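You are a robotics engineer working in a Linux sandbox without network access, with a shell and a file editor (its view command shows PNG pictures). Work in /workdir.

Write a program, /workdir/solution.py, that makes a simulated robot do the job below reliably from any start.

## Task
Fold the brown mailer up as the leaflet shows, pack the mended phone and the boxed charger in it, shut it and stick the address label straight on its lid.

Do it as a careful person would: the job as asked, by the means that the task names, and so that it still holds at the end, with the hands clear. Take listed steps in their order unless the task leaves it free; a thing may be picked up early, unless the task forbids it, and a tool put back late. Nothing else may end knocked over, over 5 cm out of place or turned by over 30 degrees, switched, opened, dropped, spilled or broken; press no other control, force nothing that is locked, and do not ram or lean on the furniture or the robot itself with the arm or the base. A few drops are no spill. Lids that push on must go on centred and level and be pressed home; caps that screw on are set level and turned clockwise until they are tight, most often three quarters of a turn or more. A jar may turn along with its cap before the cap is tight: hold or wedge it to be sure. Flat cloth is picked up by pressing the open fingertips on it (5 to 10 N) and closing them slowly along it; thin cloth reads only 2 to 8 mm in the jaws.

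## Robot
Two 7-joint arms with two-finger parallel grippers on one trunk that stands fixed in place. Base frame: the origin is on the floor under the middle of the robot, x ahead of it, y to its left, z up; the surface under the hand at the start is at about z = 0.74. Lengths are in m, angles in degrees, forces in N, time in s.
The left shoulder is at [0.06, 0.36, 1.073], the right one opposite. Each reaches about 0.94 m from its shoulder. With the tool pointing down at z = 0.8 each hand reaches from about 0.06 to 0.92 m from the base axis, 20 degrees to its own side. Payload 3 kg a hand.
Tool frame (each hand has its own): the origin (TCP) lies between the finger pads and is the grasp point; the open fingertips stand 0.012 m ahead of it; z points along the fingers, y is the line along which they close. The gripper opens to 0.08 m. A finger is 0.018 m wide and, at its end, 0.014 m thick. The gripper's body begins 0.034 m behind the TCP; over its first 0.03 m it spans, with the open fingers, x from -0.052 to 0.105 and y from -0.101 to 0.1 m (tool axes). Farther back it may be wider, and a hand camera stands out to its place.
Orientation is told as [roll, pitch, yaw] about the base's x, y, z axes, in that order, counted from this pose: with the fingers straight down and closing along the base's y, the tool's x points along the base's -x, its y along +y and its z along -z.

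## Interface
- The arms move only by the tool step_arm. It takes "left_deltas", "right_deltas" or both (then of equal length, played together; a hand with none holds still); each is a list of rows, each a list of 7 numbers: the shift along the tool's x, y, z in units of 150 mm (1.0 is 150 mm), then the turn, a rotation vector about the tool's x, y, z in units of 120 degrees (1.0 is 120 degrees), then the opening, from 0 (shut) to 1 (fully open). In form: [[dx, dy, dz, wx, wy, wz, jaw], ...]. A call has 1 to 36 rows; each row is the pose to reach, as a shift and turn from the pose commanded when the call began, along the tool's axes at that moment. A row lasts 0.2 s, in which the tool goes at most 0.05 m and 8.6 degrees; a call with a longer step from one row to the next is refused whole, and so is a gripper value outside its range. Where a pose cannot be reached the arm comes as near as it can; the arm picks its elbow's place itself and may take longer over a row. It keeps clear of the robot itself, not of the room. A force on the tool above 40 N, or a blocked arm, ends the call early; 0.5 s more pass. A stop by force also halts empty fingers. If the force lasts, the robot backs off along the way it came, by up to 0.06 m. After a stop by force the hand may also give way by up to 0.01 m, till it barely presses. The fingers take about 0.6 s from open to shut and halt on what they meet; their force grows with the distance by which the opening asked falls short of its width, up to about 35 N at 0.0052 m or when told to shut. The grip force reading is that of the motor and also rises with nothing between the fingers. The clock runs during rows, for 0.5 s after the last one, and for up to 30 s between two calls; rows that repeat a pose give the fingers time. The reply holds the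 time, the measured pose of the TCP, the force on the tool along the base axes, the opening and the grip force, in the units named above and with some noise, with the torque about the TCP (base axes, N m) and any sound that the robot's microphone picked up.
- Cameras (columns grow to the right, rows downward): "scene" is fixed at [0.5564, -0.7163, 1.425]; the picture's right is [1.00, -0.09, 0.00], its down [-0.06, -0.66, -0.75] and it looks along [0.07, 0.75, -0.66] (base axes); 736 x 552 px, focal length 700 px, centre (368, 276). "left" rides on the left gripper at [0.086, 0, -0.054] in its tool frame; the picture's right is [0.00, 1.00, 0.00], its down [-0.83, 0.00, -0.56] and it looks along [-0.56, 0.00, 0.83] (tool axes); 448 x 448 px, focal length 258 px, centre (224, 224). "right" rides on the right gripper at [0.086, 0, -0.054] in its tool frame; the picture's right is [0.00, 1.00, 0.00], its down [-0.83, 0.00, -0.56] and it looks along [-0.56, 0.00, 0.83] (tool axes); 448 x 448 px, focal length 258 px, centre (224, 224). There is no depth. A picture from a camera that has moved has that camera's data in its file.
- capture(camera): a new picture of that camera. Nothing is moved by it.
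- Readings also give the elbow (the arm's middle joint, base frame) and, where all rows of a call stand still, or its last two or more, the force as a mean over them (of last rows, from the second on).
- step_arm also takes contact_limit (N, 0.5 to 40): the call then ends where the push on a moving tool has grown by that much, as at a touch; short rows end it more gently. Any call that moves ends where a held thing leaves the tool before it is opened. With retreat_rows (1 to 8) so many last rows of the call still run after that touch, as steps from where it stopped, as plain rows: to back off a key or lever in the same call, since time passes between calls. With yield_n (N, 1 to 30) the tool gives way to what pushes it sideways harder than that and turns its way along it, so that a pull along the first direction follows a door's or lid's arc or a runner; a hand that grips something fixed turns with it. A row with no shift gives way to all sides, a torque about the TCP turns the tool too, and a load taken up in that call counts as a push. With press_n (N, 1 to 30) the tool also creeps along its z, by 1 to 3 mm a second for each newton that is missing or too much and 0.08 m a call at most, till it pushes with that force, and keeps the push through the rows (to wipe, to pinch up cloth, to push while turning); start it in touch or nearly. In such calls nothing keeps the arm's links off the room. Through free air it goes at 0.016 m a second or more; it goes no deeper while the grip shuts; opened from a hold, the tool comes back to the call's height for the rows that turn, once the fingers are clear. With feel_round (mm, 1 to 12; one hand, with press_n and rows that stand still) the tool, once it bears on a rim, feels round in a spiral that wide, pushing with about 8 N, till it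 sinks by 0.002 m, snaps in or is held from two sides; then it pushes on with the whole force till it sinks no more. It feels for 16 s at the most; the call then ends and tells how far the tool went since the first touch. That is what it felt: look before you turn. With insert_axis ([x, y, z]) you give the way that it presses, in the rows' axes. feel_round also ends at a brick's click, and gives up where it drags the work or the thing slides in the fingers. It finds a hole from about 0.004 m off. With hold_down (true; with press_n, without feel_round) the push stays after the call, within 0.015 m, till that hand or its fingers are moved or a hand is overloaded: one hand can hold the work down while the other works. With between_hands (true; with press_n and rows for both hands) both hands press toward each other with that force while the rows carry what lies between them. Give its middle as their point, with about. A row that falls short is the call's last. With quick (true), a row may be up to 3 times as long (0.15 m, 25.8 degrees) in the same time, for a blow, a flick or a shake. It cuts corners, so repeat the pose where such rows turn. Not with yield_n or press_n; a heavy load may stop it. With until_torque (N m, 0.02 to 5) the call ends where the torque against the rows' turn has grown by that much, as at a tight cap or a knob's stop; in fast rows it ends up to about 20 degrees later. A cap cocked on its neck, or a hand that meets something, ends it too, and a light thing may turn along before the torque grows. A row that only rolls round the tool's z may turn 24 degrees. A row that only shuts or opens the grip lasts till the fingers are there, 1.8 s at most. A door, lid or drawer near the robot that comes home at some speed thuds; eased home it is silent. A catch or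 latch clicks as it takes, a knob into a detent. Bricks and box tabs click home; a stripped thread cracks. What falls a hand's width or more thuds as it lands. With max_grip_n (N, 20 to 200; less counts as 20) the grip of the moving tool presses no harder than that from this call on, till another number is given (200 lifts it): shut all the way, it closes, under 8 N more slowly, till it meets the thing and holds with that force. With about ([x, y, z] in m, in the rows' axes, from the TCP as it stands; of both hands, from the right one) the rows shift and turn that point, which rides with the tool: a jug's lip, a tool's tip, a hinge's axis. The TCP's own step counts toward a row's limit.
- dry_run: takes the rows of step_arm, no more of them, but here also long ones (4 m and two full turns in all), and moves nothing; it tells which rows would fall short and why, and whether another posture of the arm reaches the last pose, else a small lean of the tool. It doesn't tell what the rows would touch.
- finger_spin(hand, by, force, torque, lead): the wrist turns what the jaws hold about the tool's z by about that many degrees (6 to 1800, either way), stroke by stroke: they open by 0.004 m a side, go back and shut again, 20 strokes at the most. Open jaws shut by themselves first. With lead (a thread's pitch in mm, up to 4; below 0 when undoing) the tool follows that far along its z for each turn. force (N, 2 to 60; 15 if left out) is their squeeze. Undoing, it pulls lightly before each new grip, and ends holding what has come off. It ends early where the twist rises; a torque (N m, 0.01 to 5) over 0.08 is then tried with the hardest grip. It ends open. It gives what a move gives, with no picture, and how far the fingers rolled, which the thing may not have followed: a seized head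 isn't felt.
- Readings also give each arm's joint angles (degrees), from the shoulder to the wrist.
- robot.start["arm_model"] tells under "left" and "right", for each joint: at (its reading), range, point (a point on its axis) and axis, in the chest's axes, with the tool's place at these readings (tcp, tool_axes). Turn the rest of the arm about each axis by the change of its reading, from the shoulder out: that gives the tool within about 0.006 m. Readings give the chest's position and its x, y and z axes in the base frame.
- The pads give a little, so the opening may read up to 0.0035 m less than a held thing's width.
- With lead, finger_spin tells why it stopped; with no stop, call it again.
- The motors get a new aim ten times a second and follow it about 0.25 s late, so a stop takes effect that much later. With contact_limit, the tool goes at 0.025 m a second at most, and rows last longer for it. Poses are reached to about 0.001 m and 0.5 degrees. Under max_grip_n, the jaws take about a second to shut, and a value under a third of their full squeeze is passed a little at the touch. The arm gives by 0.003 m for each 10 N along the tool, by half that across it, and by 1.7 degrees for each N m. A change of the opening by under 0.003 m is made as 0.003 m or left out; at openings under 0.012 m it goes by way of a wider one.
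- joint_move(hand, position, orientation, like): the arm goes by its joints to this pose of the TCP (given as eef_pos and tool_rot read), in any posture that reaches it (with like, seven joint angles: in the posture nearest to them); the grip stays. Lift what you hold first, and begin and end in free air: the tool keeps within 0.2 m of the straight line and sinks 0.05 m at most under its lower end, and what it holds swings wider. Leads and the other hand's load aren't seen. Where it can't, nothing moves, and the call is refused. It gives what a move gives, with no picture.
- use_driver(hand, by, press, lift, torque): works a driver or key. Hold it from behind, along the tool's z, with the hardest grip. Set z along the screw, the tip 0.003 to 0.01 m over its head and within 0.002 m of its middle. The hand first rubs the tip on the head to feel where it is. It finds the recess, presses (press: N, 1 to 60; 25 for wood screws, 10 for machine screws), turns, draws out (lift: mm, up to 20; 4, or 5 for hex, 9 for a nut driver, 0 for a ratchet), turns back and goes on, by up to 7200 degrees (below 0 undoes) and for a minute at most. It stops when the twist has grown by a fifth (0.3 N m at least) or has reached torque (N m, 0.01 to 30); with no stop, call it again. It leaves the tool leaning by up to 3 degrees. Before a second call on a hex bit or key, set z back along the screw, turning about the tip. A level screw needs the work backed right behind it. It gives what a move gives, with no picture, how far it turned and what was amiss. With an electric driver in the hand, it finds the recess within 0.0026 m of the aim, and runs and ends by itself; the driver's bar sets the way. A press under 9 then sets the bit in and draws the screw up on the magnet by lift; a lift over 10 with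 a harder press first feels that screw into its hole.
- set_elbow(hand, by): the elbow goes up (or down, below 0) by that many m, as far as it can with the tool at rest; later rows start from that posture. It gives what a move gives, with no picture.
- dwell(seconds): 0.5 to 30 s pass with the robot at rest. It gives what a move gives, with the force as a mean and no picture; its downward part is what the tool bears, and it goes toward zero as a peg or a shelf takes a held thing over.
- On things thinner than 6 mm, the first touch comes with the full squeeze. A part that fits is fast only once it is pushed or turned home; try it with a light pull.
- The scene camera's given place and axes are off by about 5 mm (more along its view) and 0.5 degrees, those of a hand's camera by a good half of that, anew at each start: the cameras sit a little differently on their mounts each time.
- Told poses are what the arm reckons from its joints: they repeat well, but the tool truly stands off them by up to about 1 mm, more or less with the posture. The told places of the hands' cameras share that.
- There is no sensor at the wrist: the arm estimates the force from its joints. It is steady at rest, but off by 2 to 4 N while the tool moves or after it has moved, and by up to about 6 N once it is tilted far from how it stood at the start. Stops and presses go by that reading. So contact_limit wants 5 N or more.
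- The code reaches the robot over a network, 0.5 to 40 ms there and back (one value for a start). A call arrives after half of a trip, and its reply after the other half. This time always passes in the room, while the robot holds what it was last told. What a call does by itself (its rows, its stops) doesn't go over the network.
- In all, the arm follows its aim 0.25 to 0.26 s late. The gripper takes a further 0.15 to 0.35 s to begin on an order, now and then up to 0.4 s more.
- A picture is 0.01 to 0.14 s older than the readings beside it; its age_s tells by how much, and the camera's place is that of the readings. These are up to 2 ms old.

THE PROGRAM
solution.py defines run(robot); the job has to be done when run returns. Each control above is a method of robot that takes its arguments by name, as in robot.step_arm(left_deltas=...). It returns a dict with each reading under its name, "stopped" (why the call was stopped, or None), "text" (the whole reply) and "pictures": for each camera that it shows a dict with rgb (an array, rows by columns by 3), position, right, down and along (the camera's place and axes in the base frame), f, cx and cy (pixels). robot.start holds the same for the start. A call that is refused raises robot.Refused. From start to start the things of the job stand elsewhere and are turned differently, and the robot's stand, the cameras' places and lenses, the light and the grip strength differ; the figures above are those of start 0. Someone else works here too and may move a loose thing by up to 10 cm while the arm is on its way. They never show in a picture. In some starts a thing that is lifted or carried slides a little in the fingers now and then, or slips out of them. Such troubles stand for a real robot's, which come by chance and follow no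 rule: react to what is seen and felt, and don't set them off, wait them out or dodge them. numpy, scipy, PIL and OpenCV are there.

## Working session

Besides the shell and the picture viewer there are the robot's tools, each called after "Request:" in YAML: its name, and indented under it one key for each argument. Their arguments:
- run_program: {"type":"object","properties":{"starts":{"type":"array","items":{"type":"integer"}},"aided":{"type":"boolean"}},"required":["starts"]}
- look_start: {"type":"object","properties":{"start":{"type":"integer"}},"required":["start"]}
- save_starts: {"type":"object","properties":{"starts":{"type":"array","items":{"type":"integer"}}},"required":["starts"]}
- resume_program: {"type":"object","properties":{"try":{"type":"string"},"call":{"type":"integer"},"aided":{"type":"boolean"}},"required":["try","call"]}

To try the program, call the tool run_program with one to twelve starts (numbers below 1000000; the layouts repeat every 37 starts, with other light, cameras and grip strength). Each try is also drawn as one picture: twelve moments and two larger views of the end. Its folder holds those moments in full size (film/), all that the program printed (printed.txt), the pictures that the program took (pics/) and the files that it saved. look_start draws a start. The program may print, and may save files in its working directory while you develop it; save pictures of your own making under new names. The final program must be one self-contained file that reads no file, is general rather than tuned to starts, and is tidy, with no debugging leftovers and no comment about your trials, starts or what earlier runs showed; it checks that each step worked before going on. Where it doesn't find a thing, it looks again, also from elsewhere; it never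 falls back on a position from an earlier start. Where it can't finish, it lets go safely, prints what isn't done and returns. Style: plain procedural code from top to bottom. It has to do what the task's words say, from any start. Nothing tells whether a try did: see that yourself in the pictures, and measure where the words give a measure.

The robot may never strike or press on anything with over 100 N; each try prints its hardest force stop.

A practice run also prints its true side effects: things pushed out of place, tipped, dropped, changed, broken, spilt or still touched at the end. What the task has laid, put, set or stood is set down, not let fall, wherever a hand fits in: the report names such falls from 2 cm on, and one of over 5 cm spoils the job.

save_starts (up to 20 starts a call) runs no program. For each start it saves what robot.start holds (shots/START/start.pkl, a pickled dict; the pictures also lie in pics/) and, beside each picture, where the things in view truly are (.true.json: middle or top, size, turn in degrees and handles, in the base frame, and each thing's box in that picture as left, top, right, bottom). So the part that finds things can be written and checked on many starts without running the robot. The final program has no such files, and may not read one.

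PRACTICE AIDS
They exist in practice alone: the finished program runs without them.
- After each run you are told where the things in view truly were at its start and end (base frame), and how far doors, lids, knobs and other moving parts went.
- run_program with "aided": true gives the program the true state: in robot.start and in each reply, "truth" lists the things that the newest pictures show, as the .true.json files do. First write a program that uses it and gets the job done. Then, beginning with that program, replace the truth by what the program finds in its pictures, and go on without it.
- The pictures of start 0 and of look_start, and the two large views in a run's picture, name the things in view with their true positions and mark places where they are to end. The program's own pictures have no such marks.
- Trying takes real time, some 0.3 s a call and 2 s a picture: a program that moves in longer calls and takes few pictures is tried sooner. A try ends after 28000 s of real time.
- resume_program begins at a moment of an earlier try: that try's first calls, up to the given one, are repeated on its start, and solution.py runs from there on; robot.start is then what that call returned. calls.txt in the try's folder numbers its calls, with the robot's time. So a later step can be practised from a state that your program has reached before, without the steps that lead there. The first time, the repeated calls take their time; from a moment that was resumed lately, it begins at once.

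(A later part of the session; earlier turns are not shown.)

Request:
run_program:
  starts: [19,21,25,27,28,29,30,31,32,35,36,14]
  aided: true

```text
start 19: the program ran to its end; ended at 1151 s after 629 calls; force stops 0; side effects: none; picture: runs/069_start19/film.png
truly, at the start (base frame, m): brown mailer middle [0.419, -0.113, 0.741], turned -98.0 degrees; mended phone middle [0.437, 0.142, 0.748], turned -76.0 degrees; brown mailer inside top [0.423, -0.114, 0.743], turned -98.0 degrees; boxed charger middle [0.646, 0.107, 0.749], turned 30.0 degrees; address label middle [0.384, -0.476, 0.815], turned -97.0 degrees; brown mailer right inner wall middle [0.394, -0.296, 0.741], turned to -0.0 degrees (shut 90.0, open 0.0); label feeder middle [0.429, -0.482, 0.777], turned -97.0 degrees; brown mailer right wall top middle [0.398, -0.264, 0.741], turned to -0.0 degrees (shut 90.0, open 0.0); brown mailer right back ear middle [0.482, -0.233, 0.741], turned to 0.0 degrees (shut 90.0, open 0.0); brown mailer right outer wall middle [0.402, -0.232, 0.741], turned to -0.0 degrees (shut 90.0, open 0.0); brown mailer right lid wing middle [0.563, -0.235, 0.741], turned to 0.0 degrees (shut 90.0, open 0.0); brown mailer right front ear middle [0.325, -0.212, 0.741], turned to -0.0 degrees (shut 90.0, open 0.0); brown mailer back wall middle [0.499, -0.124, 0.741], turned to -0.0 degrees (shut 90.0, open 0.0); brown mailer lid middle [0.577, -0.135, 0.741], turned to -0.0 degrees (shut 90.0, open 0.0); brown mailer left inner wall middle [0.443, 0.069, 0.741], turned to 0.0 degrees (shut 90.0, open 0.0); brown mailer left back ear middle [0.512, -0.015, 0.741], turned to 0.0 degrees (shut 90.0, open 0.0)
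truly, at the end (base frame, m): address label middle [0.5, -0.129, 0.799], turned -85.0 degrees; brown mailer left wall top middle [0.494, -0.021, 0.8], turned to 85.7 degrees (shut 90.0, open 0.0); brown mailer right wall top middle [0.509, -0.196, 0.8], turned to 85.0 degrees (shut 90.0, open 0.0); brown mailer right lid wing middle [0.509, -0.185, 0.776], turned to 95.7 degrees (shut 90.0, open 0.0); brown mailer left lid wing middle [0.496, -0.031, 0.776], turned to 96.1 degrees (shut 90.0, open 0.0); brown mailer left outer wall middle [0.494, -0.018, 0.771], turned to 89.5 degrees (shut 90.0, open 0.0); brown mailer right outer wall middle [0.509, -0.199, 0.771], turned to 89.5 degrees (shut 90.0, open 0.0); brown mailer right inner wall middle [0.508, -0.192, 0.772], turned to 94.2 degrees (shut 90.0, open 0.0); brown mailer left inner wall middle [0.494, -0.025, 0.772], turned to 93.6 degrees (shut 90.0, open 0.0); brown mailer lid middle [0.502, -0.108, 0.797], turned to 91.5 degrees (shut 90.0, open 0.0); brown mailer front wall middle [0.45, -0.113, 0.77], turned to 89.3 degrees (shut 90.0, open 0.0); brown mailer tuck flap middle [0.453, -0.112, 0.769], turned to 88.1 degrees (shut 90.0, open 0.0); brown mailer back wall middle [0.552, -0.104, 0.771], turned to 91.2 degrees (shut 90.0, open 0.0); label feeder middle [0.429, -0.482, 0.777], turned -97.0 degrees; keypad middle [0.565, 0.27, 0.756], turned -90.0 degrees; display module middle [0.41, 0.27, 0.754], turned 90.0 degrees
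truly, parts that move: brown mailer right inner wall turns from 90 (shut) to 0 (open) degrees: -0 at the start, -0 to 155 on the way, 94.2 at the end; brown mailer right wall top turns from 90 (shut) to 0 (open) degrees: -0 at the start, -1.4 to 89.9 on the way, 85 at the end; brown mailer right back ear turns from 90 (shut) to 0 (open) degrees: 0 at the start, 0 to 172 on the way, 89.5 at the end; brown mailer right outer wall turns from 90 (shut) to 0 (open) degrees: -0 at the start, -0.3 to 90.9 on the way, 89.5 at the end; brown mailer right lid wing turns from 90 (shut) to 0 (open) degrees: 0 at the start, -3.1 to 172 on the way, 95.7 at the end; brown mailer right front ear turns from 90 (shut) to 0 (open) degrees: -0 at the start, -77.6 to 172 on the way, 89.4 at the end; brown mailer back wall turns from 90 (shut) to 0 (open) degrees: -0 at the start, -0.2 to 92.8 on the way, 91.2 at the end; brown mailer lid turns from 90 (shut) to 0 (open) degrees: -0 at the start, -103.2 to 91.5 on the way, 91.5 at the end
[24@629] The mailer is folded, packed, shut and labelled.
[24@629] real 1492 s

start 21: the program ran to its end; ended at 1149 s after 634 calls; force stops 0; side effects: none; picture: runs/069_start21/film.png
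truly, at the start (base frame, m): brown mailer middle [0.585, -0.081, 0.741], turned -100.0 degrees; mended phone middle [0.601, 0.21, 0.748], turned -7.0 degrees; brown mailer inside top [0.589, -0.082, 0.743], turned -100.0 degrees; boxed charger middle [0.777, 0.155, 0.749], turned 23.0 degrees; address label middle [0.72, -0.388, 0.815], turned -74.0 degrees; brown mailer right inner wall middle [0.553, -0.262, 0.741], turned to -0.0 degrees (shut 90.0, open 0.0); brown mailer right wall top middle [0.558, -0.231, 0.741], turned to -0.0 degrees (shut 90.0, open 0.0); brown mailer right outer wall middle [0.564, -0.199, 0.741], turned to -0.0 degrees (shut 90.0, open 0.0); label feeder middle [0.763, -0.376, 0.777], turned -74.0 degrees; brown mailer right back ear middle [0.644, -0.203, 0.741], turned to 0.0 degrees (shut 90.0, open 0.0); brown mailer left inner wall middle [0.617, 0.1, 0.741], turned to -0.0 degrees (shut 90.0, open 0.0); brown mailer left wall top middle [0.611, 0.069, 0.741], turned to -0.0 degrees (shut 90.0, open 0.0); brown mailer right front ear middle [0.488, -0.175, 0.741], turned to -0.0 degrees (shut 90.0, open 0.0); brown mailer left front ear middle [0.526, 0.041, 0.741], turned to -0.0 degrees (shut 90.0, open 0.0); brown mailer left outer wall middle [0.606, 0.037, 0.741], turned to -0.0 degrees (shut 90.0, open 0.0); brown mailer right lid wing middle [0.725, -0.208, 0.741], turned to 0.0 degrees (shut 90.0, open 0.0)
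truly, at the end (base frame, m): address label middle [0.584, -0.037, 0.799], turned -94.0 degrees; brown mailer right wall top middle [0.585, -0.104, 0.8], turned to 85.4 degrees (shut 90.0, open 0.0); brown mailer left wall top middle [0.592, 0.072, 0.8], turned to 85.1 degrees (shut 90.0, open 0.0); brown mailer right lid wing middle [0.587, -0.093, 0.776], turned to 95.7 degrees (shut 90.0, open 0.0); brown mailer left lid wing middle [0.593, 0.061, 0.776], turned to 95.9 degrees (shut 90.0, open 0.0); brown mailer right outer wall middle [0.585, -0.107, 0.771], turned to 89.5 degrees (shut 90.0, open 0.0); brown mailer right inner wall middle [0.585, -0.1, 0.772], turned to 93.9 degrees (shut 90.0, open 0.0); brown mailer left outer wall middle [0.592, 0.075, 0.771], turned to 89.5 degrees (shut 90.0, open 0.0); brown mailer left inner wall middle [0.592, 0.068, 0.772], turned to 94.1 degrees (shut 90.0, open 0.0); brown mailer lid middle [0.589, -0.016, 0.797], turned to 91.5 degrees (shut 90.0, open 0.0); brown mailer front wall middle [0.537, -0.014, 0.77], turned to 89.3 degrees (shut 90.0, open 0.0); brown mailer tuck flap middle [0.54, -0.014, 0.769], turned to 88.1 degrees (shut 90.0, open 0.0); brown mailer back wall middle [0.64, -0.018, 0.771], turned to 91.2 degrees (shut 90.0, open 0.0); display module middle [0.56, 0.37, 0.754], turned 90.0 degrees; label feeder middle [0.763, -0.376, 0.777], turned -74.0 degrees; keypad middle [0.715, 0.37, 0.756], turned -90.0 degrees
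truly, parts that move: brown mailer right inner wall turns from 90 (shut) to 0 (open) degrees: -0 at the start, -0 to 154.9 on the way, 93.9 at the end; brown mailer right wall top turns from 90 (shut) to 0 (open) degrees: -0 at the start, -0 to 89.8 on the way, 85.4 at the end; brown mailer right outer wall turns from 90 (shut) to 0 (open) degrees: -0 at the start, -0.3 to 91 on the way, 89.5 at the end; brown mailer right back ear turns from 90 (shut) to 0 (open) degrees: 0 at the start, 0 to 172 on the way, 89.5 at the end; brown mailer left inner wall turns from 90 (shut) to 0 (open) degrees: -0 at the start, -0 to 154.5 on the way, 94.1 at the end; brown mailer left wall top turns from 90 (shut) to 0 (open) degrees: -0 at the start, -0 to 89.1 on the way, 85.1 at the end; brown mailer right front ear turns from 90 (shut) to 0 (open) degrees: -0 at the start, -77.8 to 172 on the way, 89.4 at the end; brown mailer left front ear turns from 90 (shut) to 0 (open) degrees: -0 at the start, -77.8 to 172 on the way, 89.5 at the end
[24@634] The mailer is folded, packed, shut and labelled.
[24@634] real 1459 s

start 25: the program ran to its end; ended at 1160 s after 633 calls; force stops 0; side effects: none; picture: runs/069_start25/film.png
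truly, at the start (base frame, m): brown mailer middle [0.455, -0.011, 0.741], turned -70.0 degrees; mended phone middle [0.656, 0.228, 0.748], turned -121.0 degrees; brown mailer inside top [0.458, -0.01, 0.743], turned -70.0 degrees; boxed charger middle [0.521, 0.293, 0.749], turned 55.0 degrees; address label middle [0.446, -0.3, 0.815], turned -103.0 degrees; brown mailer right inner wall middle [0.517, -0.184, 0.741], turned to -0.0 degrees (shut 90.0, open 0.0); brown mailer right wall top middle [0.506, -0.155, 0.741], turned to -0.0 degrees (shut 90.0, open 0.0); label feeder middle [0.49, -0.311, 0.777], turned -103.0 degrees; brown mailer right outer wall middle [0.495, -0.124, 0.741], turned to -0.0 degrees (shut 90.0, open 0.0); brown mailer right front ear middle [0.417, -0.141, 0.741], turned to -0.0 degrees (shut 90.0, open 0.0); brown mailer right back ear middle [0.566, -0.088, 0.741], turned to 0.0 degrees (shut 90.0, open 0.0); brown mailer right lid wing middle [0.639, -0.052, 0.741], turned to 0.0 degrees (shut 90.0, open 0.0); brown mailer front wall middle [0.379, -0.038, 0.741], turned to 0.0 degrees (shut 90.0, open 0.0); brown mailer back wall middle [0.531, 0.016, 0.741], turned to -0.0 degrees (shut 90.0, open 0.0); brown mailer left lid wing middle [0.571, 0.137, 0.741], turned to 0.0 degrees (shut 90.0, open 0.0); keypad middle [0.615, 0.42, 0.756], turned -90.0 degrees
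truly, at the end (base frame, m): address label middle [0.537, 0.096, 0.799], turned -91.0 degrees; brown mailer left wall top middle [0.541, 0.206, 0.8], turned to 85.5 degrees (shut 90.0, open 0.0); brown mailer right wall top middle [0.539, 0.031, 0.8], turned to 84.8 degrees (shut 90.0, open 0.0); brown mailer left lid wing middle [0.542, 0.196, 0.776], turned to 96.7 degrees (shut 90.0, open 0.0); brown mailer right lid wing middle [0.54, 0.041, 0.776], turned to 96.6 degrees (shut 90.0, open 0.0); brown mailer left outer wall middle [0.541, 0.21, 0.771], turned to 89.5 degrees (shut 90.0, open 0.0); brown mailer right outer wall middle [0.539, 0.028, 0.771], turned to 89.5 degrees (shut 90.0, open 0.0); brown mailer left inner wall middle [0.541, 0.202, 0.772], turned to 93.7 degrees (shut 90.0, open 0.0); brown mailer right inner wall middle [0.539, 0.035, 0.772], turned to 94.5 degrees (shut 90.0, open 0.0); brown mailer lid middle [0.54, 0.119, 0.797], turned to 91.5 degrees (shut 90.0, open 0.0); brown mailer front wall middle [0.488, 0.119, 0.77], turned to 89.3 degrees (shut 90.0, open 0.0); brown mailer tuck flap middle [0.491, 0.119, 0.769], turned to 88.0 degrees (shut 90.0, open 0.0); brown mailer back wall middle [0.591, 0.118, 0.771], turned to 91.2 degrees (shut 90.0, open 0.0); display module middle [0.46, 0.42, 0.754], turned 90.0 degrees; keypad middle [0.615, 0.42, 0.756], turned -90.0 degrees; parts rest middle [0.56, 0.465, 0.746], turned -90.0 degrees
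truly, parts that move: brown mailer right inner wall turns from 90 (shut) to 0 (open) degrees: -0 at the start, -0 to 154.9 on the way, 94.5 at the end; brown mailer right wall top turns from 90 (shut) to 0 (open) degrees: -0 at the start, -0 to 88.9 on the way, 84.8 at the end; brown mailer right outer wall turns from 90 (shut) to 0 (open) degrees: -0 at the start, -0.2 to 90.6 on the way, 89.5 at the end; brown mailer right front ear turns from 90 (shut) to 0 (open) degrees: -0 at the start, -78.3 to 172 on the way, 89.4 at the end; brown mailer right back ear turns from 90 (shut) to 0 (open) degrees: 0 at the start, 0 to 172 on the way, 89.5 at the end; brown mailer right lid wing turns from 90 (shut) to 0 (open) degrees: 0 at the start, -3.1 to 172 on the way, 96.6 at the end; brown mailer front wall turns from 90 (shut) to 0 (open) degrees: 0 at the start, 0 to 163.1 on the way, 89.3 at the end; brown mailer back wall turns from 90 (shut) to 0 (open) degrees: -0 at the start, -0.1 to 92.8 on the way, 91.2 at the end
[24@633] The mailer is folded, packed, shut and labelled.
[24@633] real 1484 s

start 27: the program ran to its end; ended at 1185 s after 640 calls; force stops 0; side effects: none; picture: runs/069_start27/film.png
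truly, at the start (base frame, m): brown mailer middle [0.489, -0.149, 0.741], turned -89.0 degrees; mended phone middle [0.512, 0.135, 0.748], turned -62.0 degrees; brown mailer inside top [0.493, -0.149, 0.743], turned -89.0 degrees; boxed charger middle [0.681, 0.058, 0.749], turned -14.0 degrees; address label middle [0.649, -0.447, 0.815], turned -117.0 degrees; brown mailer right wall top middle [0.491, -0.301, 0.741], turned to -0.0 degrees (shut 90.0, open 0.0); brown mailer right outer wall middle [0.49, -0.269, 0.741], turned to -0.0 degrees (shut 90.0, open 0.0); brown mailer right inner wall middle [0.491, -0.333, 0.741], turned to -0.0 degrees (shut 90.0, open 0.0); brown mailer right front ear middle [0.411, -0.259, 0.741], turned to -0.0 degrees (shut 90.0, open 0.0); brown mailer right back ear middle [0.569, -0.258, 0.741], turned to 0.0 degrees (shut 90.0, open 0.0); brown mailer front wall middle [0.409, -0.15, 0.741], turned to -0.0 degrees (shut 90.0, open 0.0); brown mailer back wall middle [0.57, -0.148, 0.741], turned to -0.0 degrees (shut 90.0, open 0.0); brown mailer right lid wing middle [0.65, -0.248, 0.741], turned to 0.0 degrees (shut 90.0, open 0.0); brown mailer left inner wall middle [0.487, 0.035, 0.741], turned to -0.0 degrees (shut 90.0, open 0.0); brown mailer left wall top middle [0.488, 0.004, 0.741], turned to -0.0 degrees (shut 90.0, open 0.0); earpiece middle [0.585, 0.27, 0.754], turned -90.0 degrees
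truly, at the end (base frame, m): address label middle [0.546, -0.047, 0.799], turned -92.0 degrees; brown mailer right wall top middle [0.547, -0.113, 0.8], turned to 85.4 degrees (shut 90.0, open 0.0); brown mailer left wall top middle [0.551, 0.063, 0.8], turned to 86.2 degrees (shut 90.0, open 0.0); brown mailer left lid wing middle [0.552, 0.052, 0.776], turned to 96.2 degrees (shut 90.0, open 0.0); brown mailer right lid wing middle [0.548, -0.102, 0.776], turned to 96.2 degrees (shut 90.0, open 0.0); brown mailer left outer wall middle [0.551, 0.066, 0.771], turned to 89.5 degrees (shut 90.0, open 0.0); brown mailer right outer wall middle [0.547, -0.116, 0.771], turned to 89.5 degrees (shut 90.0, open 0.0); brown mailer right inner wall middle [0.547, -0.109, 0.772], turned to 93.8 degrees (shut 90.0, open 0.0); brown mailer left inner wall middle [0.551, 0.059, 0.772], turned to 93.1 degrees (shut 90.0, open 0.0); brown mailer lid middle [0.549, -0.025, 0.797], turned to 91.5 degrees (shut 90.0, open 0.0); brown mailer front wall middle [0.497, -0.024, 0.77], turned to 89.3 degrees (shut 90.0, open 0.0); brown mailer tuck flap middle [0.5, -0.024, 0.769], turned to 88.1 degrees (shut 90.0, open 0.0); brown mailer back wall middle [0.6, -0.026, 0.771], turned to 91.2 degrees (shut 90.0, open 0.0); display module middle [0.51, 0.27, 0.754], turned 90.0 degrees; earpiece middle [0.585, 0.27, 0.754], turned -90.0 degrees; keypad middle [0.665, 0.27, 0.756], turned -90.0 degrees
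truly, parts that move: brown mailer right wall top turns from 90 (shut) to 0 (open) degrees: -0 at the start, -0 to 89.8 on the way, 85.4 at the end; brown mailer right outer wall turns from 90 (shut) to 0 (open) degrees: -0 at the start, -0.2 to 90.7 on the way, 89.5 at the end; brown mailer right inner wall turns from 90 (shut) to 0 (open) degrees: -0 at the start, -0 to 154.8 on the way, 93.8 at the end; brown mailer right front ear turns from 90 (shut) to 0 (open) degrees: -0 at the start, -78.8 to 172 on the way, 89.4 at the end; brown mailer right back ear turns from 90 (shut) to 0 (open) degrees: 0 at the start, 0 to 172 on the way, 89.5 at the end; brown mailer front wall turns from 90 (shut) to 0 (open) degrees: -0 at the start, -0 to 163.3 on the way, 89.3 at the end; brown mailer back wall turns from 90 (shut) to 0 (open) degrees: -0 at the start, -0.2 to 92.8 on the way, 91.2 at the end; brown mailer right lid wing turns from 90 (shut) to 0 (open) degrees: 0 at the start, -1.4 to 172 on the way, 96.2 at the end
[24@640] The mailer is folded, packed, shut and labelled.
[24@640] real 1443 s

start 28: the program ran to its end; ended at 1142 s after 627 calls; force stops 0; side effects: parcel label is still touched; picture: runs/069_start28/film.png
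truly, at the start (base frame, m): brown mailer middle [0.487, -0.043, 0.741], turned 145.0 degrees; mended phone middle [0.451, 0.185, 0.748], turned 45.0 degrees; brown mailer inside top [0.484, -0.046, 0.743], turned 145.0 degrees; boxed charger middle [0.723, 0.081, 0.749], turned -137.0 degrees; address label middle [0.436, -0.397, 0.815], turned -102.0 degrees; label feeder middle [0.48, -0.406, 0.777], turned -102.0 degrees; brown mailer left lid wing middle [0.476, -0.231, 0.741], turned to 0.0 degrees (shut 90.0, open 0.0); brown mailer right front ear middle [0.443, 0.085, 0.741], turned to -0.0 degrees (shut 90.0, open 0.0); brown mailer front wall middle [0.533, 0.023, 0.741], turned to 0.0 degrees (shut 90.0, open 0.0); earpiece middle [0.535, 0.32, 0.754], turned -90.0 degrees; brown mailer left back ear middle [0.531, -0.171, 0.741], turned to 0.0 degrees (shut 90.0, open 0.0); display module middle [0.46, 0.32, 0.754], turned 90.0 degrees; brown mailer right outer wall middle [0.389, 0.027, 0.741], turned to -0.0 degrees (shut 90.0, open 0.0); keypad middle [0.615, 0.32, 0.756], turned -90.0 degrees; brown mailer tuck flap middle [0.351, -0.234, 0.741], turned to -0.0 degrees (shut 90.0, open 0.0); brown mailer right wall top middle [0.362, 0.045, 0.741], turned to -0.0 degrees (shut 90.0, open 0.0)
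truly, at the end (base frame, m): address label middle [0.539, -0.145, 0.986], turned -80.0 degrees; brown mailer right wall top middle [0.538, -0.068, 0.8], turned to 86.7 degrees (shut 90.0, open 0.0); brown mailer right lid wing middle [0.538, -0.058, 0.778], turned to 96.1 degrees (shut 90.0, open 0.0); brown mailer right outer wall middle [0.538, -0.071, 0.771], turned to 89.5 degrees (shut 90.0, open 0.0); brown mailer right inner wall middle [0.538, -0.064, 0.772], turned to 92.6 degrees (shut 90.0, open 0.0); brown mailer lid middle [0.541, 0.02, 0.799], turned to 89.1 degrees (shut 90.0, open 0.0); brown mailer tuck flap middle [0.492, 0.021, 0.773], turned to 90.4 degrees (shut 90.0, open 0.0); brown mailer front wall middle [0.489, 0.022, 0.77], turned to 89.2 degrees (shut 90.0, open 0.0); brown mailer back wall middle [0.592, 0.018, 0.771], turned to 91.2 degrees (shut 90.0, open 0.0); brown mailer left wall top middle [0.545, 0.107, 0.8], turned to 86.4 degrees (shut 90.0, open 0.0); brown mailer left lid wing middle [0.544, 0.097, 0.778], turned to 96.0 degrees (shut 90.0, open 0.0); label feeder middle [0.48, -0.406, 0.777], turned -102.0 degrees; brown mailer left inner wall middle [0.544, 0.103, 0.772], turned to 92.8 degrees (shut 90.0, open 0.0); brown mailer left outer wall middle [0.545, 0.11, 0.771], turned to 89.5 degrees (shut 90.0, open 0.0)
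truly, parts that move: brown mailer left lid wing turns from 90 (shut) to 0 (open) degrees: 0 at the start, 0 to 172 on the way, 96 at the end; brown mailer right front ear turns from 90 (shut) to 0 (open) degrees: -0 at the start, -78.1 to 172 on the way, 89.4 at the end; brown mailer front wall turns from 90 (shut) to 0 (open) degrees: 0 at the start, 0 to 163.1 on the way, 89.2 at the end; brown mailer left back ear turns from 90 (shut) to 0 (open) degrees: 0 at the start, 0 to 172 on the way, 89.5 at the end; brown mailer right outer wall turns from 90 (shut) to 0 (open) degrees: -0 at the start, -0.3 to 90.9 on the way, 89.5 at the end; brown mailer tuck flap turns from 90 (shut) to 0 (open) degrees: -0 at the start, -2.4 to 125.6 on the way, 90.4 at the end; brown mailer right wall top turns from 90 (shut) to 0 (open) degrees: -0 at the start, -0 to 90.5 on the way, 86.7 at the end; brown mailer lid turns from 90 (shut) to 0 (open) degrees: -0 at the start, -104.5 to 89.2 on the way, 89.1 at the end
[23@603]   @603 right hand out of reach, approached as far as the arm can: row 8 (row 8: joint 1, 3, 6 at its end (1 is at the shoulder); short by 0.02 m and 6
[23@603] Could not stick the label on: a pose is out of reach
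[23@608]   @608 right hand out of reach, approached as far as the arm can: row 6 (row 6: joint 3, 5, 6 at its end (1 is at the shoulder); short by 0.009 m and 
[23@608] Could not stick the label on: a pose is out of reach
[23@609]   @609 right hand out of reach, approached as far as the arm can: row 2 (row 2: joint 3, 5, 6 at its end (1 is at the shoulder); short by 0.005 m and 
[23@612]   @612 right hand out of reach, approached as far as the arm can: row 1 (row 1: joint 3, 5, 6 at its end (1 is at the shoulder); short by 0.007 m and 
[23@612] Could not stick the label on: a pose is out of reach
[23@613]   @613 right hand out of reach, approached as far as the arm can: row 2 (row 2: joint 3, 5, 6 at its end (1 is at the shoulder); short by 0.005 m and 
[23@616]   @616 right hand out of reach, approached as far as the arm can: row 1 (row 1: joint 3, 5, 6 at its end (1 is at the shoulder); short by 0.007 m and 
[23@616] Could not stick the label on: a pose is out of reach
[23@617]   @617 right hand out of reach, approached as far as the arm can: row 2 (row 2: joint 3, 5, 6 at its end (1 is at the shoulder); short by 0.005 m and 
[23@620]   @620 right hand out of reach, approached as far as the arm can: row 1 (row 1: joint 3, 5, 6 at its end (1 is at the shoulder); short by 0.006 m and 
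[23@620] Could not stick the label on: a pose is out of reach
[23@621]   @621 right hand out of reach, approached as far as the arm can: row 3 (row 3: joint 3, 5, 6 at its end (1 is at the shoulder); short by 0.006 m and 
[23@624]   @624 right hand out of reach, approached as far as the arm can: row 1 (row 1: joint 3, 5, 6 at its end (1 is at the shoulder); short by 0.006 m and 
[23@624] Could not stick the label on: a pose is out of reach
[23@625]    T rwto=87 rowa=90 riwa=93 li=89 tu=90 fwa=89 bwa=91 lwto=86 lwi=96 lowa=90
[23@627] Not done: stick the label on
[23@627] real 1414 s

start 29: the program ran to its end; ended at 1159 s after 638 calls; force stops 0; side effects: none; picture: runs/069_start29/film.png
truly, at the start (base frame, m): brown mailer middle [0.49, -0.025, 0.741], turned -120.0 degrees; mended phone middle [0.575, 0.267, 0.748], turned 94.0 degrees; brown mailer inside top [0.494, -0.027, 0.743], turned -120.0 degrees; boxed charger middle [0.696, 0.195, 0.749], turned -166.0 degrees; address label middle [0.631, -0.298, 0.815], turned -81.0 degrees; brown mailer left inner wall middle [0.583, 0.134, 0.741], turned to -0.0 degrees (shut 90.0, open 0.0); brown mailer left wall top middle [0.567, 0.107, 0.741], turned to -0.0 degrees (shut 90.0, open 0.0); brown mailer left outer wall middle [0.55, 0.079, 0.741], turned to -0.0 degrees (shut 90.0, open 0.0); brown mailer left front ear middle [0.477, 0.11, 0.741], turned to -0.0 degrees (shut 90.0, open 0.0); keypad middle [0.615, 0.42, 0.756], turned -90.0 degrees; brown mailer left back ear middle [0.614, 0.03, 0.741], turned to 0.0 degrees (shut 90.0, open 0.0); earpiece middle [0.535, 0.42, 0.754], turned -90.0 degrees; display module middle [0.46, 0.42, 0.754], turned 90.0 degrees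; brown mailer right back ear middle [0.503, -0.16, 0.741], turned to 0.0 degrees (shut 90.0, open 0.0); brown mailer right wall top middle [0.413, -0.157, 0.741], turned to -0.0 degrees (shut 90.0, open 0.0); brown mailer right inner wall middle [0.397, -0.184, 0.741], turned to -0.0 degrees (shut 90.0, open 0.0)
truly, at the end (base frame, m): address label middle [0.507, 0.032, 0.799], turned -89.0 degrees; brown mailer left wall top middle [0.508, 0.141, 0.8], turned to 85.6 degrees (shut 90.0, open 0.0); brown mailer right wall top middle [0.51, -0.034, 0.8], turned to 85.9 degrees (shut 90.0, open 0.0); brown mailer left lid wing middle [0.509, 0.131, 0.776], turned to 95.9 degrees (shut 90.0, open 0.0); brown mailer right lid wing middle [0.511, -0.024, 0.776], turned to 96.1 degrees (shut 90.0, open 0.0); brown mailer left outer wall middle [0.508, 0.145, 0.771], turned to 89.5 degrees (shut 90.0, open 0.0); brown mailer left inner wall middle [0.508, 0.137, 0.772], turned to 93.7 degrees (shut 90.0, open 0.0); brown mailer right outer wall middle [0.51, -0.037, 0.771], turned to 89.5 degrees (shut 90.0, open 0.0); brown mailer right inner wall middle [0.51, -0.03, 0.772], turned to 93.4 degrees (shut 90.0, open 0.0); brown mailer lid middle [0.509, 0.054, 0.797], turned to 91.5 degrees (shut 90.0, open 0.0); brown mailer front wall middle [0.457, 0.053, 0.77], turned to 89.3 degrees (shut 90.0, open 0.0); brown mailer tuck flap middle [0.46, 0.053, 0.769], turned to 88.1 degrees (shut 90.0, open 0.0); brown mailer back wall middle [0.56, 0.054, 0.771], turned to 91.2 degrees (shut 90.0, open 0.0); display module middle [0.46, 0.42, 0.754], turned 90.0 degrees; label feeder middle [0.675, -0.291, 0.777], turned -81.0 degrees; keypad middle [0.615, 0.42, 0.756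], turned -90.0 degrees
truly, parts that move: brown mailer left inner wall turns from 90 (shut) to 0 (open) degrees: -0 at the start, -0 to 154.5 on the way, 93.7 at the end; brown mailer left wall top turns from 90 (shut) to 0 (open) degrees: -0 at the start, -0 to 89.3 on the way, 85.6 at the end; brown mailer left outer wall turns from 90 (shut) to 0 (open) degrees: -0 at the start, -0.2 to 90.6 on the way, 89.5 at the end; brown mailer left front ear turns from 90 (shut) to 0 (open) degrees: -0 at the start, -77.7 to 172 on the way, 89.4 at the end; brown mailer left back ear turns from 90 (shut) to 0 (open) degrees: 0 at the start, 0 to 172 on the way, 89.5 at the end; brown mailer right back ear turns from 90 (shut) to 0 (open) degrees: 0 at the start, 0 to 172 on the way, 89.5 at the end; brown mailer right wall top turns from 90 (shut) to 0 (open) degrees: -0 at the start, -0 to 89.9 on the way, 85.9 at the end; brown mailer right inner wall turns from 90 (shut) to 0 (open) degrees: -0 at the start, -0 to 154.9 on the way, 93.4 at the end
[24@638] The mailer is folded, packed, shut and labelled.
[24@638] real 1437 s

start 30: the program ran to its end; ended at 1173 s after 638 calls; force stops 0; side effects: none; picture: runs/069_start30/film.png
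truly, at the start (base frame, m): brown mailer middle [0.532, -0.119, 0.741], turned -138.0 degrees; mended phone middle [0.541, 0.147, 0.748], turned 173.0 degrees; brown mailer inside top [0.535, -0.122, 0.743], turned -138.0 degrees; boxed charger middle [0.809, 0.085, 0.749], turned -90.0 degrees; address label middle [0.625, -0.474, 0.815], turned -81.0 degrees; earpiece middle [0.535, 0.27, 0.754], turned -90.0 degrees; keypad middle [0.615, 0.27, 0.756], turned -90.0 degrees; display module middle [0.46, 0.27, 0.754], turned 90.0 degrees; parts rest middle [0.56, 0.315, 0.746], turned -90.0 degrees; front shell middle [0.635, 0.362, 0.75], turned -90.0 degrees; main board middle [0.48, 0.365, 0.754], turned -90.0 degrees; brown mailer left front ear middle [0.561, 0.014, 0.741], turned to -0.0 degrees (shut 90.0, open 0.0); brown mailer right back ear middle [0.503, -0.251, 0.741], turned to 0.0 degrees (shut 90.0, open 0.0); brown mailer left inner wall middle [0.669, 0.004, 0.741], turned to -0.0 degrees (shut 90.0, open 0.0); brown mailer right wall top middle [0.419, -0.221, 0.741], turned to -0.0 degrees (shut 90.0, open 0.0); brown mailer right inner wall middle [0.395, -0.242, 0.741], turned to 0.0 degrees (shut 90.0, open 0.0)
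truly, at the end (base frame, m): address label middle [0.492, -0.05, 0.799], turned -93.0 degrees; brown mailer right wall top middle [0.489, -0.116, 0.8], turned to 84.6 degrees (shut 90.0, open 0.0); brown mailer left wall top middle [0.5, 0.06, 0.8], turned to 86.6 degrees (shut 90.0, open 0.0); brown mailer right lid wing middle [0.491, -0.105, 0.776], turned to 96.5 degrees (shut 90.0, open 0.0); brown mailer left lid wing middle [0.5, 0.049, 0.776], turned to 96.1 degrees (shut 90.0, open 0.0); brown mailer right outer wall middle [0.489, -0.119, 0.771], turned to 89.5 degrees (shut 90.0, open 0.0); brown mailer right inner wall middle [0.489, -0.112, 0.772], turned to 94.7 degrees (shut 90.0, open 0.0); brown mailer left outer wall middle [0.5, 0.063, 0.771], turned to 89.5 degrees (shut 90.0, open 0.0); brown mailer left inner wall middle [0.499, 0.056, 0.772], turned to 92.7 degrees (shut 90.0, open 0.0); brown mailer lid middle [0.495, -0.028, 0.797], turned to 91.5 degrees (shut 90.0, open 0.0); brown mailer front wall middle [0.442, -0.025, 0.77], turned to 89.3 degrees (shut 90.0, open 0.0); brown mailer tuck flap middle [0.445, -0.025, 0.769], turned to 88.1 degrees (shut 90.0, open 0.0); brown mailer back wall middle [0.545, -0.031, 0.771], turned to 91.2 degrees (shut 90.0, open 0.0); display module middle [0.46, 0.27, 0.754], turned 90.0 degrees; keypad middle [0.615, 0.27, 0.756], turned -90.0 degrees; parts rest middle [0.56, 0.315, 0.746], turned -90.0 degrees
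truly, parts that move: brown mailer left front ear turns from 90 (shut) to 0 (open) degrees: -0 at the start, -77.4 to 172 on the way, 89.6 at the end; brown mailer right back ear turns from 90 (shut) to 0 (open) degrees: 0 at the start, 0 to 172 on the way, 89.5 at the end; brown mailer left inner wall turns from 90 (shut) to 0 (open) degrees: -0 at the start, -0 to 154.6 on the way, 92.7 at the end; brown mailer right wall top turns from 90 (shut) to 0 (open) degrees: -0 at the start, -0 to 89.8 on the way, 84.6 at the end; brown mailer right inner wall turns from 90 (shut) to 0 (open) degrees: 0 at the start, 0 to 154.8 on the way, 94.7 at the end; brown mailer right outer wall turns from 90 (shut) to 0 (open) degrees: -0 at the start, -0.2 to 90.6 on the way, 89.5 at the end; brown mailer right lid wing turns from 90 (shut) to 0 (open) degrees: 0 at the start, -1.4 to 172 on the way, 96.5 at the end; brown mailer right front ear turns from 90 (shut) to 0 (open) degrees: -0 at the start, -77.4 to 172 on the way, 89.4 at the end
[24@638] The mailer is folded, packed, shut and labelled.
[24@638] real 1443 s

start 31: the program ran to its end; ended at 1196 s after 665 calls; force stops 1, the hardest at 40 N; side effects: none; picture: runs/069_start31/film.png
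truly, at the start (base frame, m): brown mailer middle [0.613, -0.119, 0.741], turned -64.0 degrees; mended phone middle [0.519, 0.198, 0.748], turned -125.0 degrees; brown mailer inside top [0.617, -0.117, 0.743], turned -64.0 degrees; boxed charger middle [0.7, 0.159, 0.749], turned 51.0 degrees; address label middle [0.693, -0.425, 0.815], turned -95.0 degrees; earpiece middle [0.585, 0.32, 0.754], turned -90.0 degrees; keypad middle [0.665, 0.32, 0.756], turned -90.0 degrees; display module middle [0.51, 0.32, 0.754], turned 90.0 degrees; parts rest middle [0.61, 0.365, 0.746], turned -90.0 degrees; main board middle [0.53, 0.415, 0.754], turned -90.0 degrees; brown mailer left inner wall middle [0.532, 0.046, 0.741], turned to -0.0 degrees (shut 90.0, open 0.0); front shell middle [0.685, 0.412, 0.75], turned -90.0 degrees; brown mailer left wall top middle [0.546, 0.018, 0.741], turned to -0.0 degrees (shut 90.0, open 0.0); brown mailer right front ear middle [0.591, -0.253, 0.741], turned to -0.0 degrees (shut 90.0, open 0.0); brown mailer left back ear middle [0.636, 0.015, 0.741], turned to 0.0 degrees (shut 90.0, open 0.0); brown mailer left lid wing middle [0.712, 0.042, 0.741], turned to 0.0 degrees (shut 90.0, open 0.0)
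truly, at the end (base frame, m): address label middle [0.546, -0.04, 0.799], turned -91.0 degrees; brown mailer right wall top middle [0.547, -0.105, 0.8], turned to 85.2 degrees (shut 90.0, open 0.0); brown mailer left wall top middle [0.549, 0.071, 0.8], turned to 84.9 degrees (shut 90.0, open 0.0); brown mailer right lid wing middle [0.549, -0.094, 0.776], turned to 95.8 degrees (shut 90.0, open 0.0); brown mailer left lid wing middle [0.55, 0.06, 0.776], turned to 96.1 degrees (shut 90.0, open 0.0); brown mailer right outer wall middle [0.547, -0.108, 0.771], turned to 89.5 degrees (shut 90.0, open 0.0); brown mailer left outer wall middle [0.549, 0.074, 0.771], turned to 89.5 degrees (shut 90.0, open 0.0); brown mailer right inner wall middle [0.547, -0.101, 0.772], turned to 94.0 degrees (shut 90.0, open 0.0); brown mailer left inner wall middle [0.549, 0.067, 0.772], turned to 94.4 degrees (shut 90.0, open 0.0); brown mailer lid middle [0.549, -0.017, 0.797], turned to 91.5 degrees (shut 90.0, open 0.0); brown mailer front wall middle [0.496, -0.016, 0.77], turned to 89.3 degrees (shut 90.0, open 0.0); brown mailer tuck flap middle [0.499, -0.016, 0.769], turned to 88.1 degrees (shut 90.0, open 0.0); brown mailer back wall middle [0.599, -0.017, 0.771], turned to 91.2 degrees (shut 90.0, open 0.0); display module middle [0.51, 0.32, 0.754], turned 90.0 degrees; earpiece middle [0.585, 0.32, 0.754], turned -90.0 degrees; keypad middle [0.665, 0.32, 0.756], turned -90.0 degrees
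truly, parts that move: brown mailer left inner wall turns from 90 (shut) to 0 (open) degrees: -0 at the start, -0 to 154.8 on the way, 94.4 at the end; brown mailer left wall top turns from 90 (shut) to 0 (open) degrees: -0 at the start, -0 to 88.2 on the way, 84.9 at the end; brown mailer right front ear turns from 90 (shut) to 0 (open) degrees: -0 at the start, -78.2 to 172 on the way, 89.4 at the end; brown mailer left back ear turns from 90 (shut) to 0 (open) degrees: 0 at the start, 0 to 172 on the way, 89.5 at the end; brown mailer left lid wing turns from 90 (shut) to 0 (open) degrees: 0 at the start, 0 to 172 on the way, 96.1 at the end; brown mailer right inner wall turns from 90 (shut) to 0 (open) degrees: -0 at the start, -0 to 154.9 on the way, 94 at the end; brown mailer right wall top turns from 90 (shut) to 0 (open) degrees: -0 at the start, -0 to 89.4 on the way, 85.2 at the end; brown mailer right outer wall turns from 90 (shut) to 0 (open) degrees: -0 at the start, -0.3 to 90.9 on the way, 89.5 at the end
[5@136]   STOP@136 l tcp[-34,56,17] F[1,-2,3] q[-30,76,61,106,-72,38,-26]
[5@136]   STOP@136 r tcp[31,-120,14] F[1,0,-1] q[-26,54,57,132,-77,44,0]
[5@139] Could not lift the front wall: stopped in row 2 (left hand): the force on the tool passed its limit at 40 N
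[24@665] The mailer is folded, packed, shut and labelled.
[24@665] real 1472 s

start 32: the program ran to its end; ended at 1168 s after 634 calls; force stops 0; side effects: none; picture: runs/069_start32/film.png
truly, at the start (base frame, m): brown mailer middle [0.554, -0.051, 0.741], turned -104.0 degrees; mended phone middle [0.55, 0.257, 0.748], turned -71.0 degrees; brown mailer inside top [0.558, -0.052, 0.743], turned -104.0 degrees; boxed charger middle [0.831, 0.232, 0.749], turned -56.0 degrees; address label middle [0.71, -0.385, 0.815], turned -63.0 degrees; brown mailer right back ear middle [0.605, -0.176, 0.741], turned to 0.0 degrees (shut 90.0, open 0.0); brown mailer right wall top middle [0.518, -0.199, 0.741], turned to -0.0 degrees (shut 90.0, open 0.0); brown mailer right outer wall middle [0.526, -0.167, 0.741], turned to -0.0 degrees (shut 90.0, open 0.0); brown mailer right inner wall middle [0.511, -0.229, 0.741], turned to -0.0 degrees (shut 90.0, open 0.0); brown mailer right lid wing middle [0.686, -0.186, 0.741], turned to 0.0 degrees (shut 90.0, open 0.0); brown mailer back wall middle [0.633, -0.07, 0.741], turned to -0.0 degrees (shut 90.0, open 0.0); earpiece middle [0.635, 0.37, 0.754], turned -90.0 degrees; brown mailer right front ear middle [0.452, -0.139, 0.741], turned to -0.0 degrees (shut 90.0, open 0.0); label feeder middle [0.75, -0.365, 0.777], turned -63.0 degrees; display module middle [0.56, 0.37, 0.754], turned 90.0 degrees; brown mailer lid middle [0.709, -0.088, 0.741], turned to -0.0 degrees (shut 90.0, open 0.0)
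truly, at the end (base frame, m): address label middle [0.6, -0.04, 0.799], turned -90.0 degrees; brown mailer right wall top middle [0.604, -0.106, 0.8], turned to 84.3 degrees (shut 90.0, open 0.0); brown mailer left wall top middle [0.602, 0.069, 0.8], turned to 85.9 degrees (shut 90.0, open 0.0); brown mailer right lid wing middle [0.605, -0.096, 0.776], turned to 96.4 degrees (shut 90.0, open 0.0); brown mailer left lid wing middle [0.603, 0.059, 0.776], turned to 96.5 degrees (shut 90.0, open 0.0); brown mailer right outer wall middle [0.604, -0.109, 0.771], turned to 89.5 degrees (shut 90.0, open 0.0); brown mailer right inner wall middle [0.604, -0.102, 0.772], turned to 94.9 degrees (shut 90.0, open 0.0); brown mailer left outer wall middle [0.602, 0.073, 0.771], turned to 89.5 degrees (shut 90.0, open 0.0); brown mailer left inner wall middle [0.602, 0.066, 0.772], turned to 93.3 degrees (shut 90.0, open 0.0); brown mailer lid middle [0.603, -0.018, 0.797], turned to 91.5 degrees (shut 90.0, open 0.0); brown mailer front wall middle [0.551, -0.019, 0.77], turned to 89.3 degrees (shut 90.0, open 0.0); brown mailer tuck flap middle [0.554, -0.019, 0.769], turned to 88.0 degrees (shut 90.0, open 0.0); brown mailer back wall middle [0.654, -0.018, 0.771], turned to 91.2 degrees (shut 90.0, open 0.0); label feeder middle [0.75, -0.365, 0.777], turned -63.0 degrees; display module middle [0.56, 0.37, 0.754], turned 90.0 degrees; keypad middle [0.715, 0.37, 0.756], turned -90.0 degrees
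truly, parts that move: brown mailer right back ear turns from 90 (shut) to 0 (open) degrees: 0 at the start, 0 to 172 on the way, 89.5 at the end; brown mailer right wall top turns from 90 (shut) to 0 (open) degrees: -0 at the start, -0 to 89 on the way, 84.3 at the end; brown mailer right outer wall turns from 90 (shut) to 0 (open) degrees: -0 at the start, -0.2 to 91.1 on the way, 89.5 at the end; brown mailer right inner wall turns from 90 (shut) to 0 (open) degrees: -0 at the start, -0 to 154.7 on the way, 94.9 at the end; brown mailer right lid wing turns from 90 (shut) to 0 (open) degrees: 0 at the start, -3.1 to 172 on the way, 96.4 at the end; brown mailer back wall turns from 90 (shut) to 0 (open) degrees: -0 at the start, -0.2 to 92.8 on the way, 91.2 at the end; brown mailer right front ear turns from 90 (shut) to 0 (open) degrees: -0 at the start, -77.1 to 172 on the way, 89.5 at the end; brown mailer lid turns from 90 (shut) to 0 (open) degrees: -0 at the start, -104.6 to 91.5 on the way, 91.5 at the end
[24@634] The mailer is folded, packed, shut and labelled.
[24@634] real 1434 s

start 35: the program ran to its end; ended at 1139 s after 629 calls; force stops 0; side effects: none; picture: runs/069_start35/film.png
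truly, at the start (base frame, m): brown mailer middle [0.54, 0.03, 0.741], turned -145.0 degrees; mended phone middle [0.479, 0.27, 0.748], turned -94.0 degrees; brown mailer inside top [0.542, 0.026, 0.743], turned -145.0 degrees; boxed charger middle [0.694, 0.265, 0.749], turned 58.0 degrees; address label middle [0.666, -0.348, 0.815], turned -68.0 degrees; display module middle [0.46, 0.37, 0.754], turned 90.0 degrees; earpiece middle [0.535, 0.37, 0.754], turned -90.0 degrees; keypad middle [0.615, 0.37, 0.756], turned -90.0 degrees; parts rest middle [0.56, 0.415, 0.746], turned -90.0 degrees; main board middle [0.48, 0.465, 0.754], turned -90.0 degrees; brown mailer left front ear middle [0.585, 0.157, 0.741], turned to -0.0 degrees (shut 90.0, open 0.0); brown mailer right lid wing middle [0.548, -0.159, 0.741], turned to 0.0 degrees (shut 90.0, open 0.0); brown mailer right back ear middle [0.495, -0.098, 0.741], turned to 0.0 degrees (shut 90.0, open 0.0); brown mailer front wall middle [0.494, 0.095, 0.741], turned to 0.0 degrees (shut 90.0, open 0.0); front shell middle [0.635, 0.462, 0.75], turned -90.0 degrees; brown mailer right inner wall middle [0.389, -0.075, 0.741], turned to 0.0 degrees (shut 90.0, open 0.0)
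truly, at the end (base frame, m): address label middle [0.493, -0.037, 0.799], turned -93.0 degrees; brown mailer left wall top middle [0.5, 0.076, 0.8], turned to 86.3 degrees (shut 90.0, open 0.0); brown mailer right wall top middle [0.491, -0.099, 0.8], turned to 84.2 degrees (shut 90.0, open 0.0); brown mailer left lid wing middle [0.501, 0.065, 0.776], turned to 96.2 degrees (shut 90.0, open 0.0); brown mailer right lid wing middle [0.493, -0.089, 0.776], turned to 95.2 degrees (shut 90.0, open 0.0); brown mailer left outer wall middle [0.5, 0.079, 0.771], turned to 89.5 degrees (shut 90.0, open 0.0); brown mailer left inner wall middle [0.5, 0.072, 0.772], turned to 92.9 degrees (shut 90.0, open 0.0); brown mailer right outer wall middle [0.491, -0.103, 0.771], turned to 89.5 degrees (shut 90.0, open 0.0); brown mailer right inner wall middle [0.491, -0.096, 0.772], turned to 95.1 degrees (shut 90.0, open 0.0); brown mailer lid middle [0.496, -0.012, 0.797], turned to 91.5 degrees (shut 90.0, open 0.0); brown mailer front wall middle [0.444, -0.009, 0.77], turned to 89.3 degrees (shut 90.0, open 0.0); brown mailer tuck flap middle [0.447, -0.009, 0.769], turned to 88.1 degrees (shut 90.0, open 0.0); brown mailer back wall middle [0.546, -0.014, 0.771], turned to 91.2 degrees (shut 90.0, open 0.0); display module middle [0.46, 0.37, 0.754], turned 90.0 degrees; label feeder middle [0.707, -0.331, 0.777], turned -68.0 degrees; keypad middle [0.615, 0.37, 0.756], turned -90.0 degrees
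truly, parts that move: brown mailer left front ear turns from 90 (shut) to 0 (open) degrees: -0 at the start, -77.7 to 172 on the way, 89.5 at the end; brown mailer right lid wing turns from 90 (shut) to 0 (open) degrees: 0 at the start, -3.1 to 172 on the way, 95.2 at the end; brown mailer right back ear turns from 90 (shut) to 0 (open) degrees: 0 at the start, 0 to 172 on the way, 89.5 at the end; brown mailer front wall turns from 90 (shut) to 0 (open) degrees: 0 at the start, 0 to 162.9 on the way, 89.3 at the end; brown mailer right inner wall turns from 90 (shut) to 0 (open) degrees: 0 at the start, 0 to 154.9 on the way, 95.1 at the end; brown mailer left outer wall turns from 90 (shut) to 0 (open) degrees: -0 at the start, -0.2 to 90.5 on the way, 89.5 at the end; brown mailer left wall top turns from 90 (shut) to 0 (open) degrees: -0 at the start, -0 to 90.1 on the way, 86.3 at the end; brown mailer tuck flap turns from 90 (shut) to 0 (open) degrees: -0 at the start, -1.9 to 125.4 on the way, 88.1 at the end
[19@452] Could not pack the charger: a finger met something beside the charger
[19@465]   NOT FOUND charger [623. 227.  63.] 0.32
[19@474]   NOT FOUND charger [623. 227.  63.] 0.5
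[24@629] The mailer is folded, packed, shut and labelled.
[24@629] real 1424 s

start 36: the program ran to its end; ended at 1269 s after 707 calls; force stops 1, the hardest at 40 N; side effects: none; picture: runs/069_start36/film.png
truly, at the start (base frame, m): brown mailer middle [0.642, -0.189, 0.741], turned 38.0 degrees; mended phone middle [0.75, 0.185, 0.748], turned -29.0 degrees; brown mailer inside top [0.639, -0.186, 0.743], turned 38.0 degrees; boxed charger middle [0.579, 0.196, 0.749], turned 9.0 degrees; address label middle [0.66, -0.398, 0.815], turned -97.0 degrees; brown mailer left inner wall middle [0.497, -0.303, 0.741], turned to -0.0 degrees (shut 90.0, open 0.0); brown mailer left wall top middle [0.522, -0.284, 0.741], turned to -0.0 degrees (shut 90.0, open 0.0); brown mailer left outer wall middle [0.548, -0.264, 0.741], turned to -0.0 degrees (shut 90.0, open 0.0); brown mailer left front ear middle [0.604, -0.32, 0.741], turned to -0.0 degrees (shut 90.0, open 0.0); earpiece middle [0.585, 0.32, 0.754], turned -90.0 degrees; keypad middle [0.665, 0.32, 0.756], turned -90.0 degrees; display module middle [0.51, 0.32, 0.754], turned 90.0 degrees; brown mailer right lid wing middle [0.622, -0.002, 0.741], turned to 0.0 degrees (shut 90.0, open 0.0); label feeder middle [0.705, -0.404, 0.777], turned -97.0 degrees; brown mailer left back ear middle [0.506, -0.195, 0.741], turned to 0.0 degrees (shut 90.0, open 0.0); brown mailer tuck flap middle [0.496, -0.005, 0.741], turned to -0.0 degrees (shut 90.0, open 0.0)
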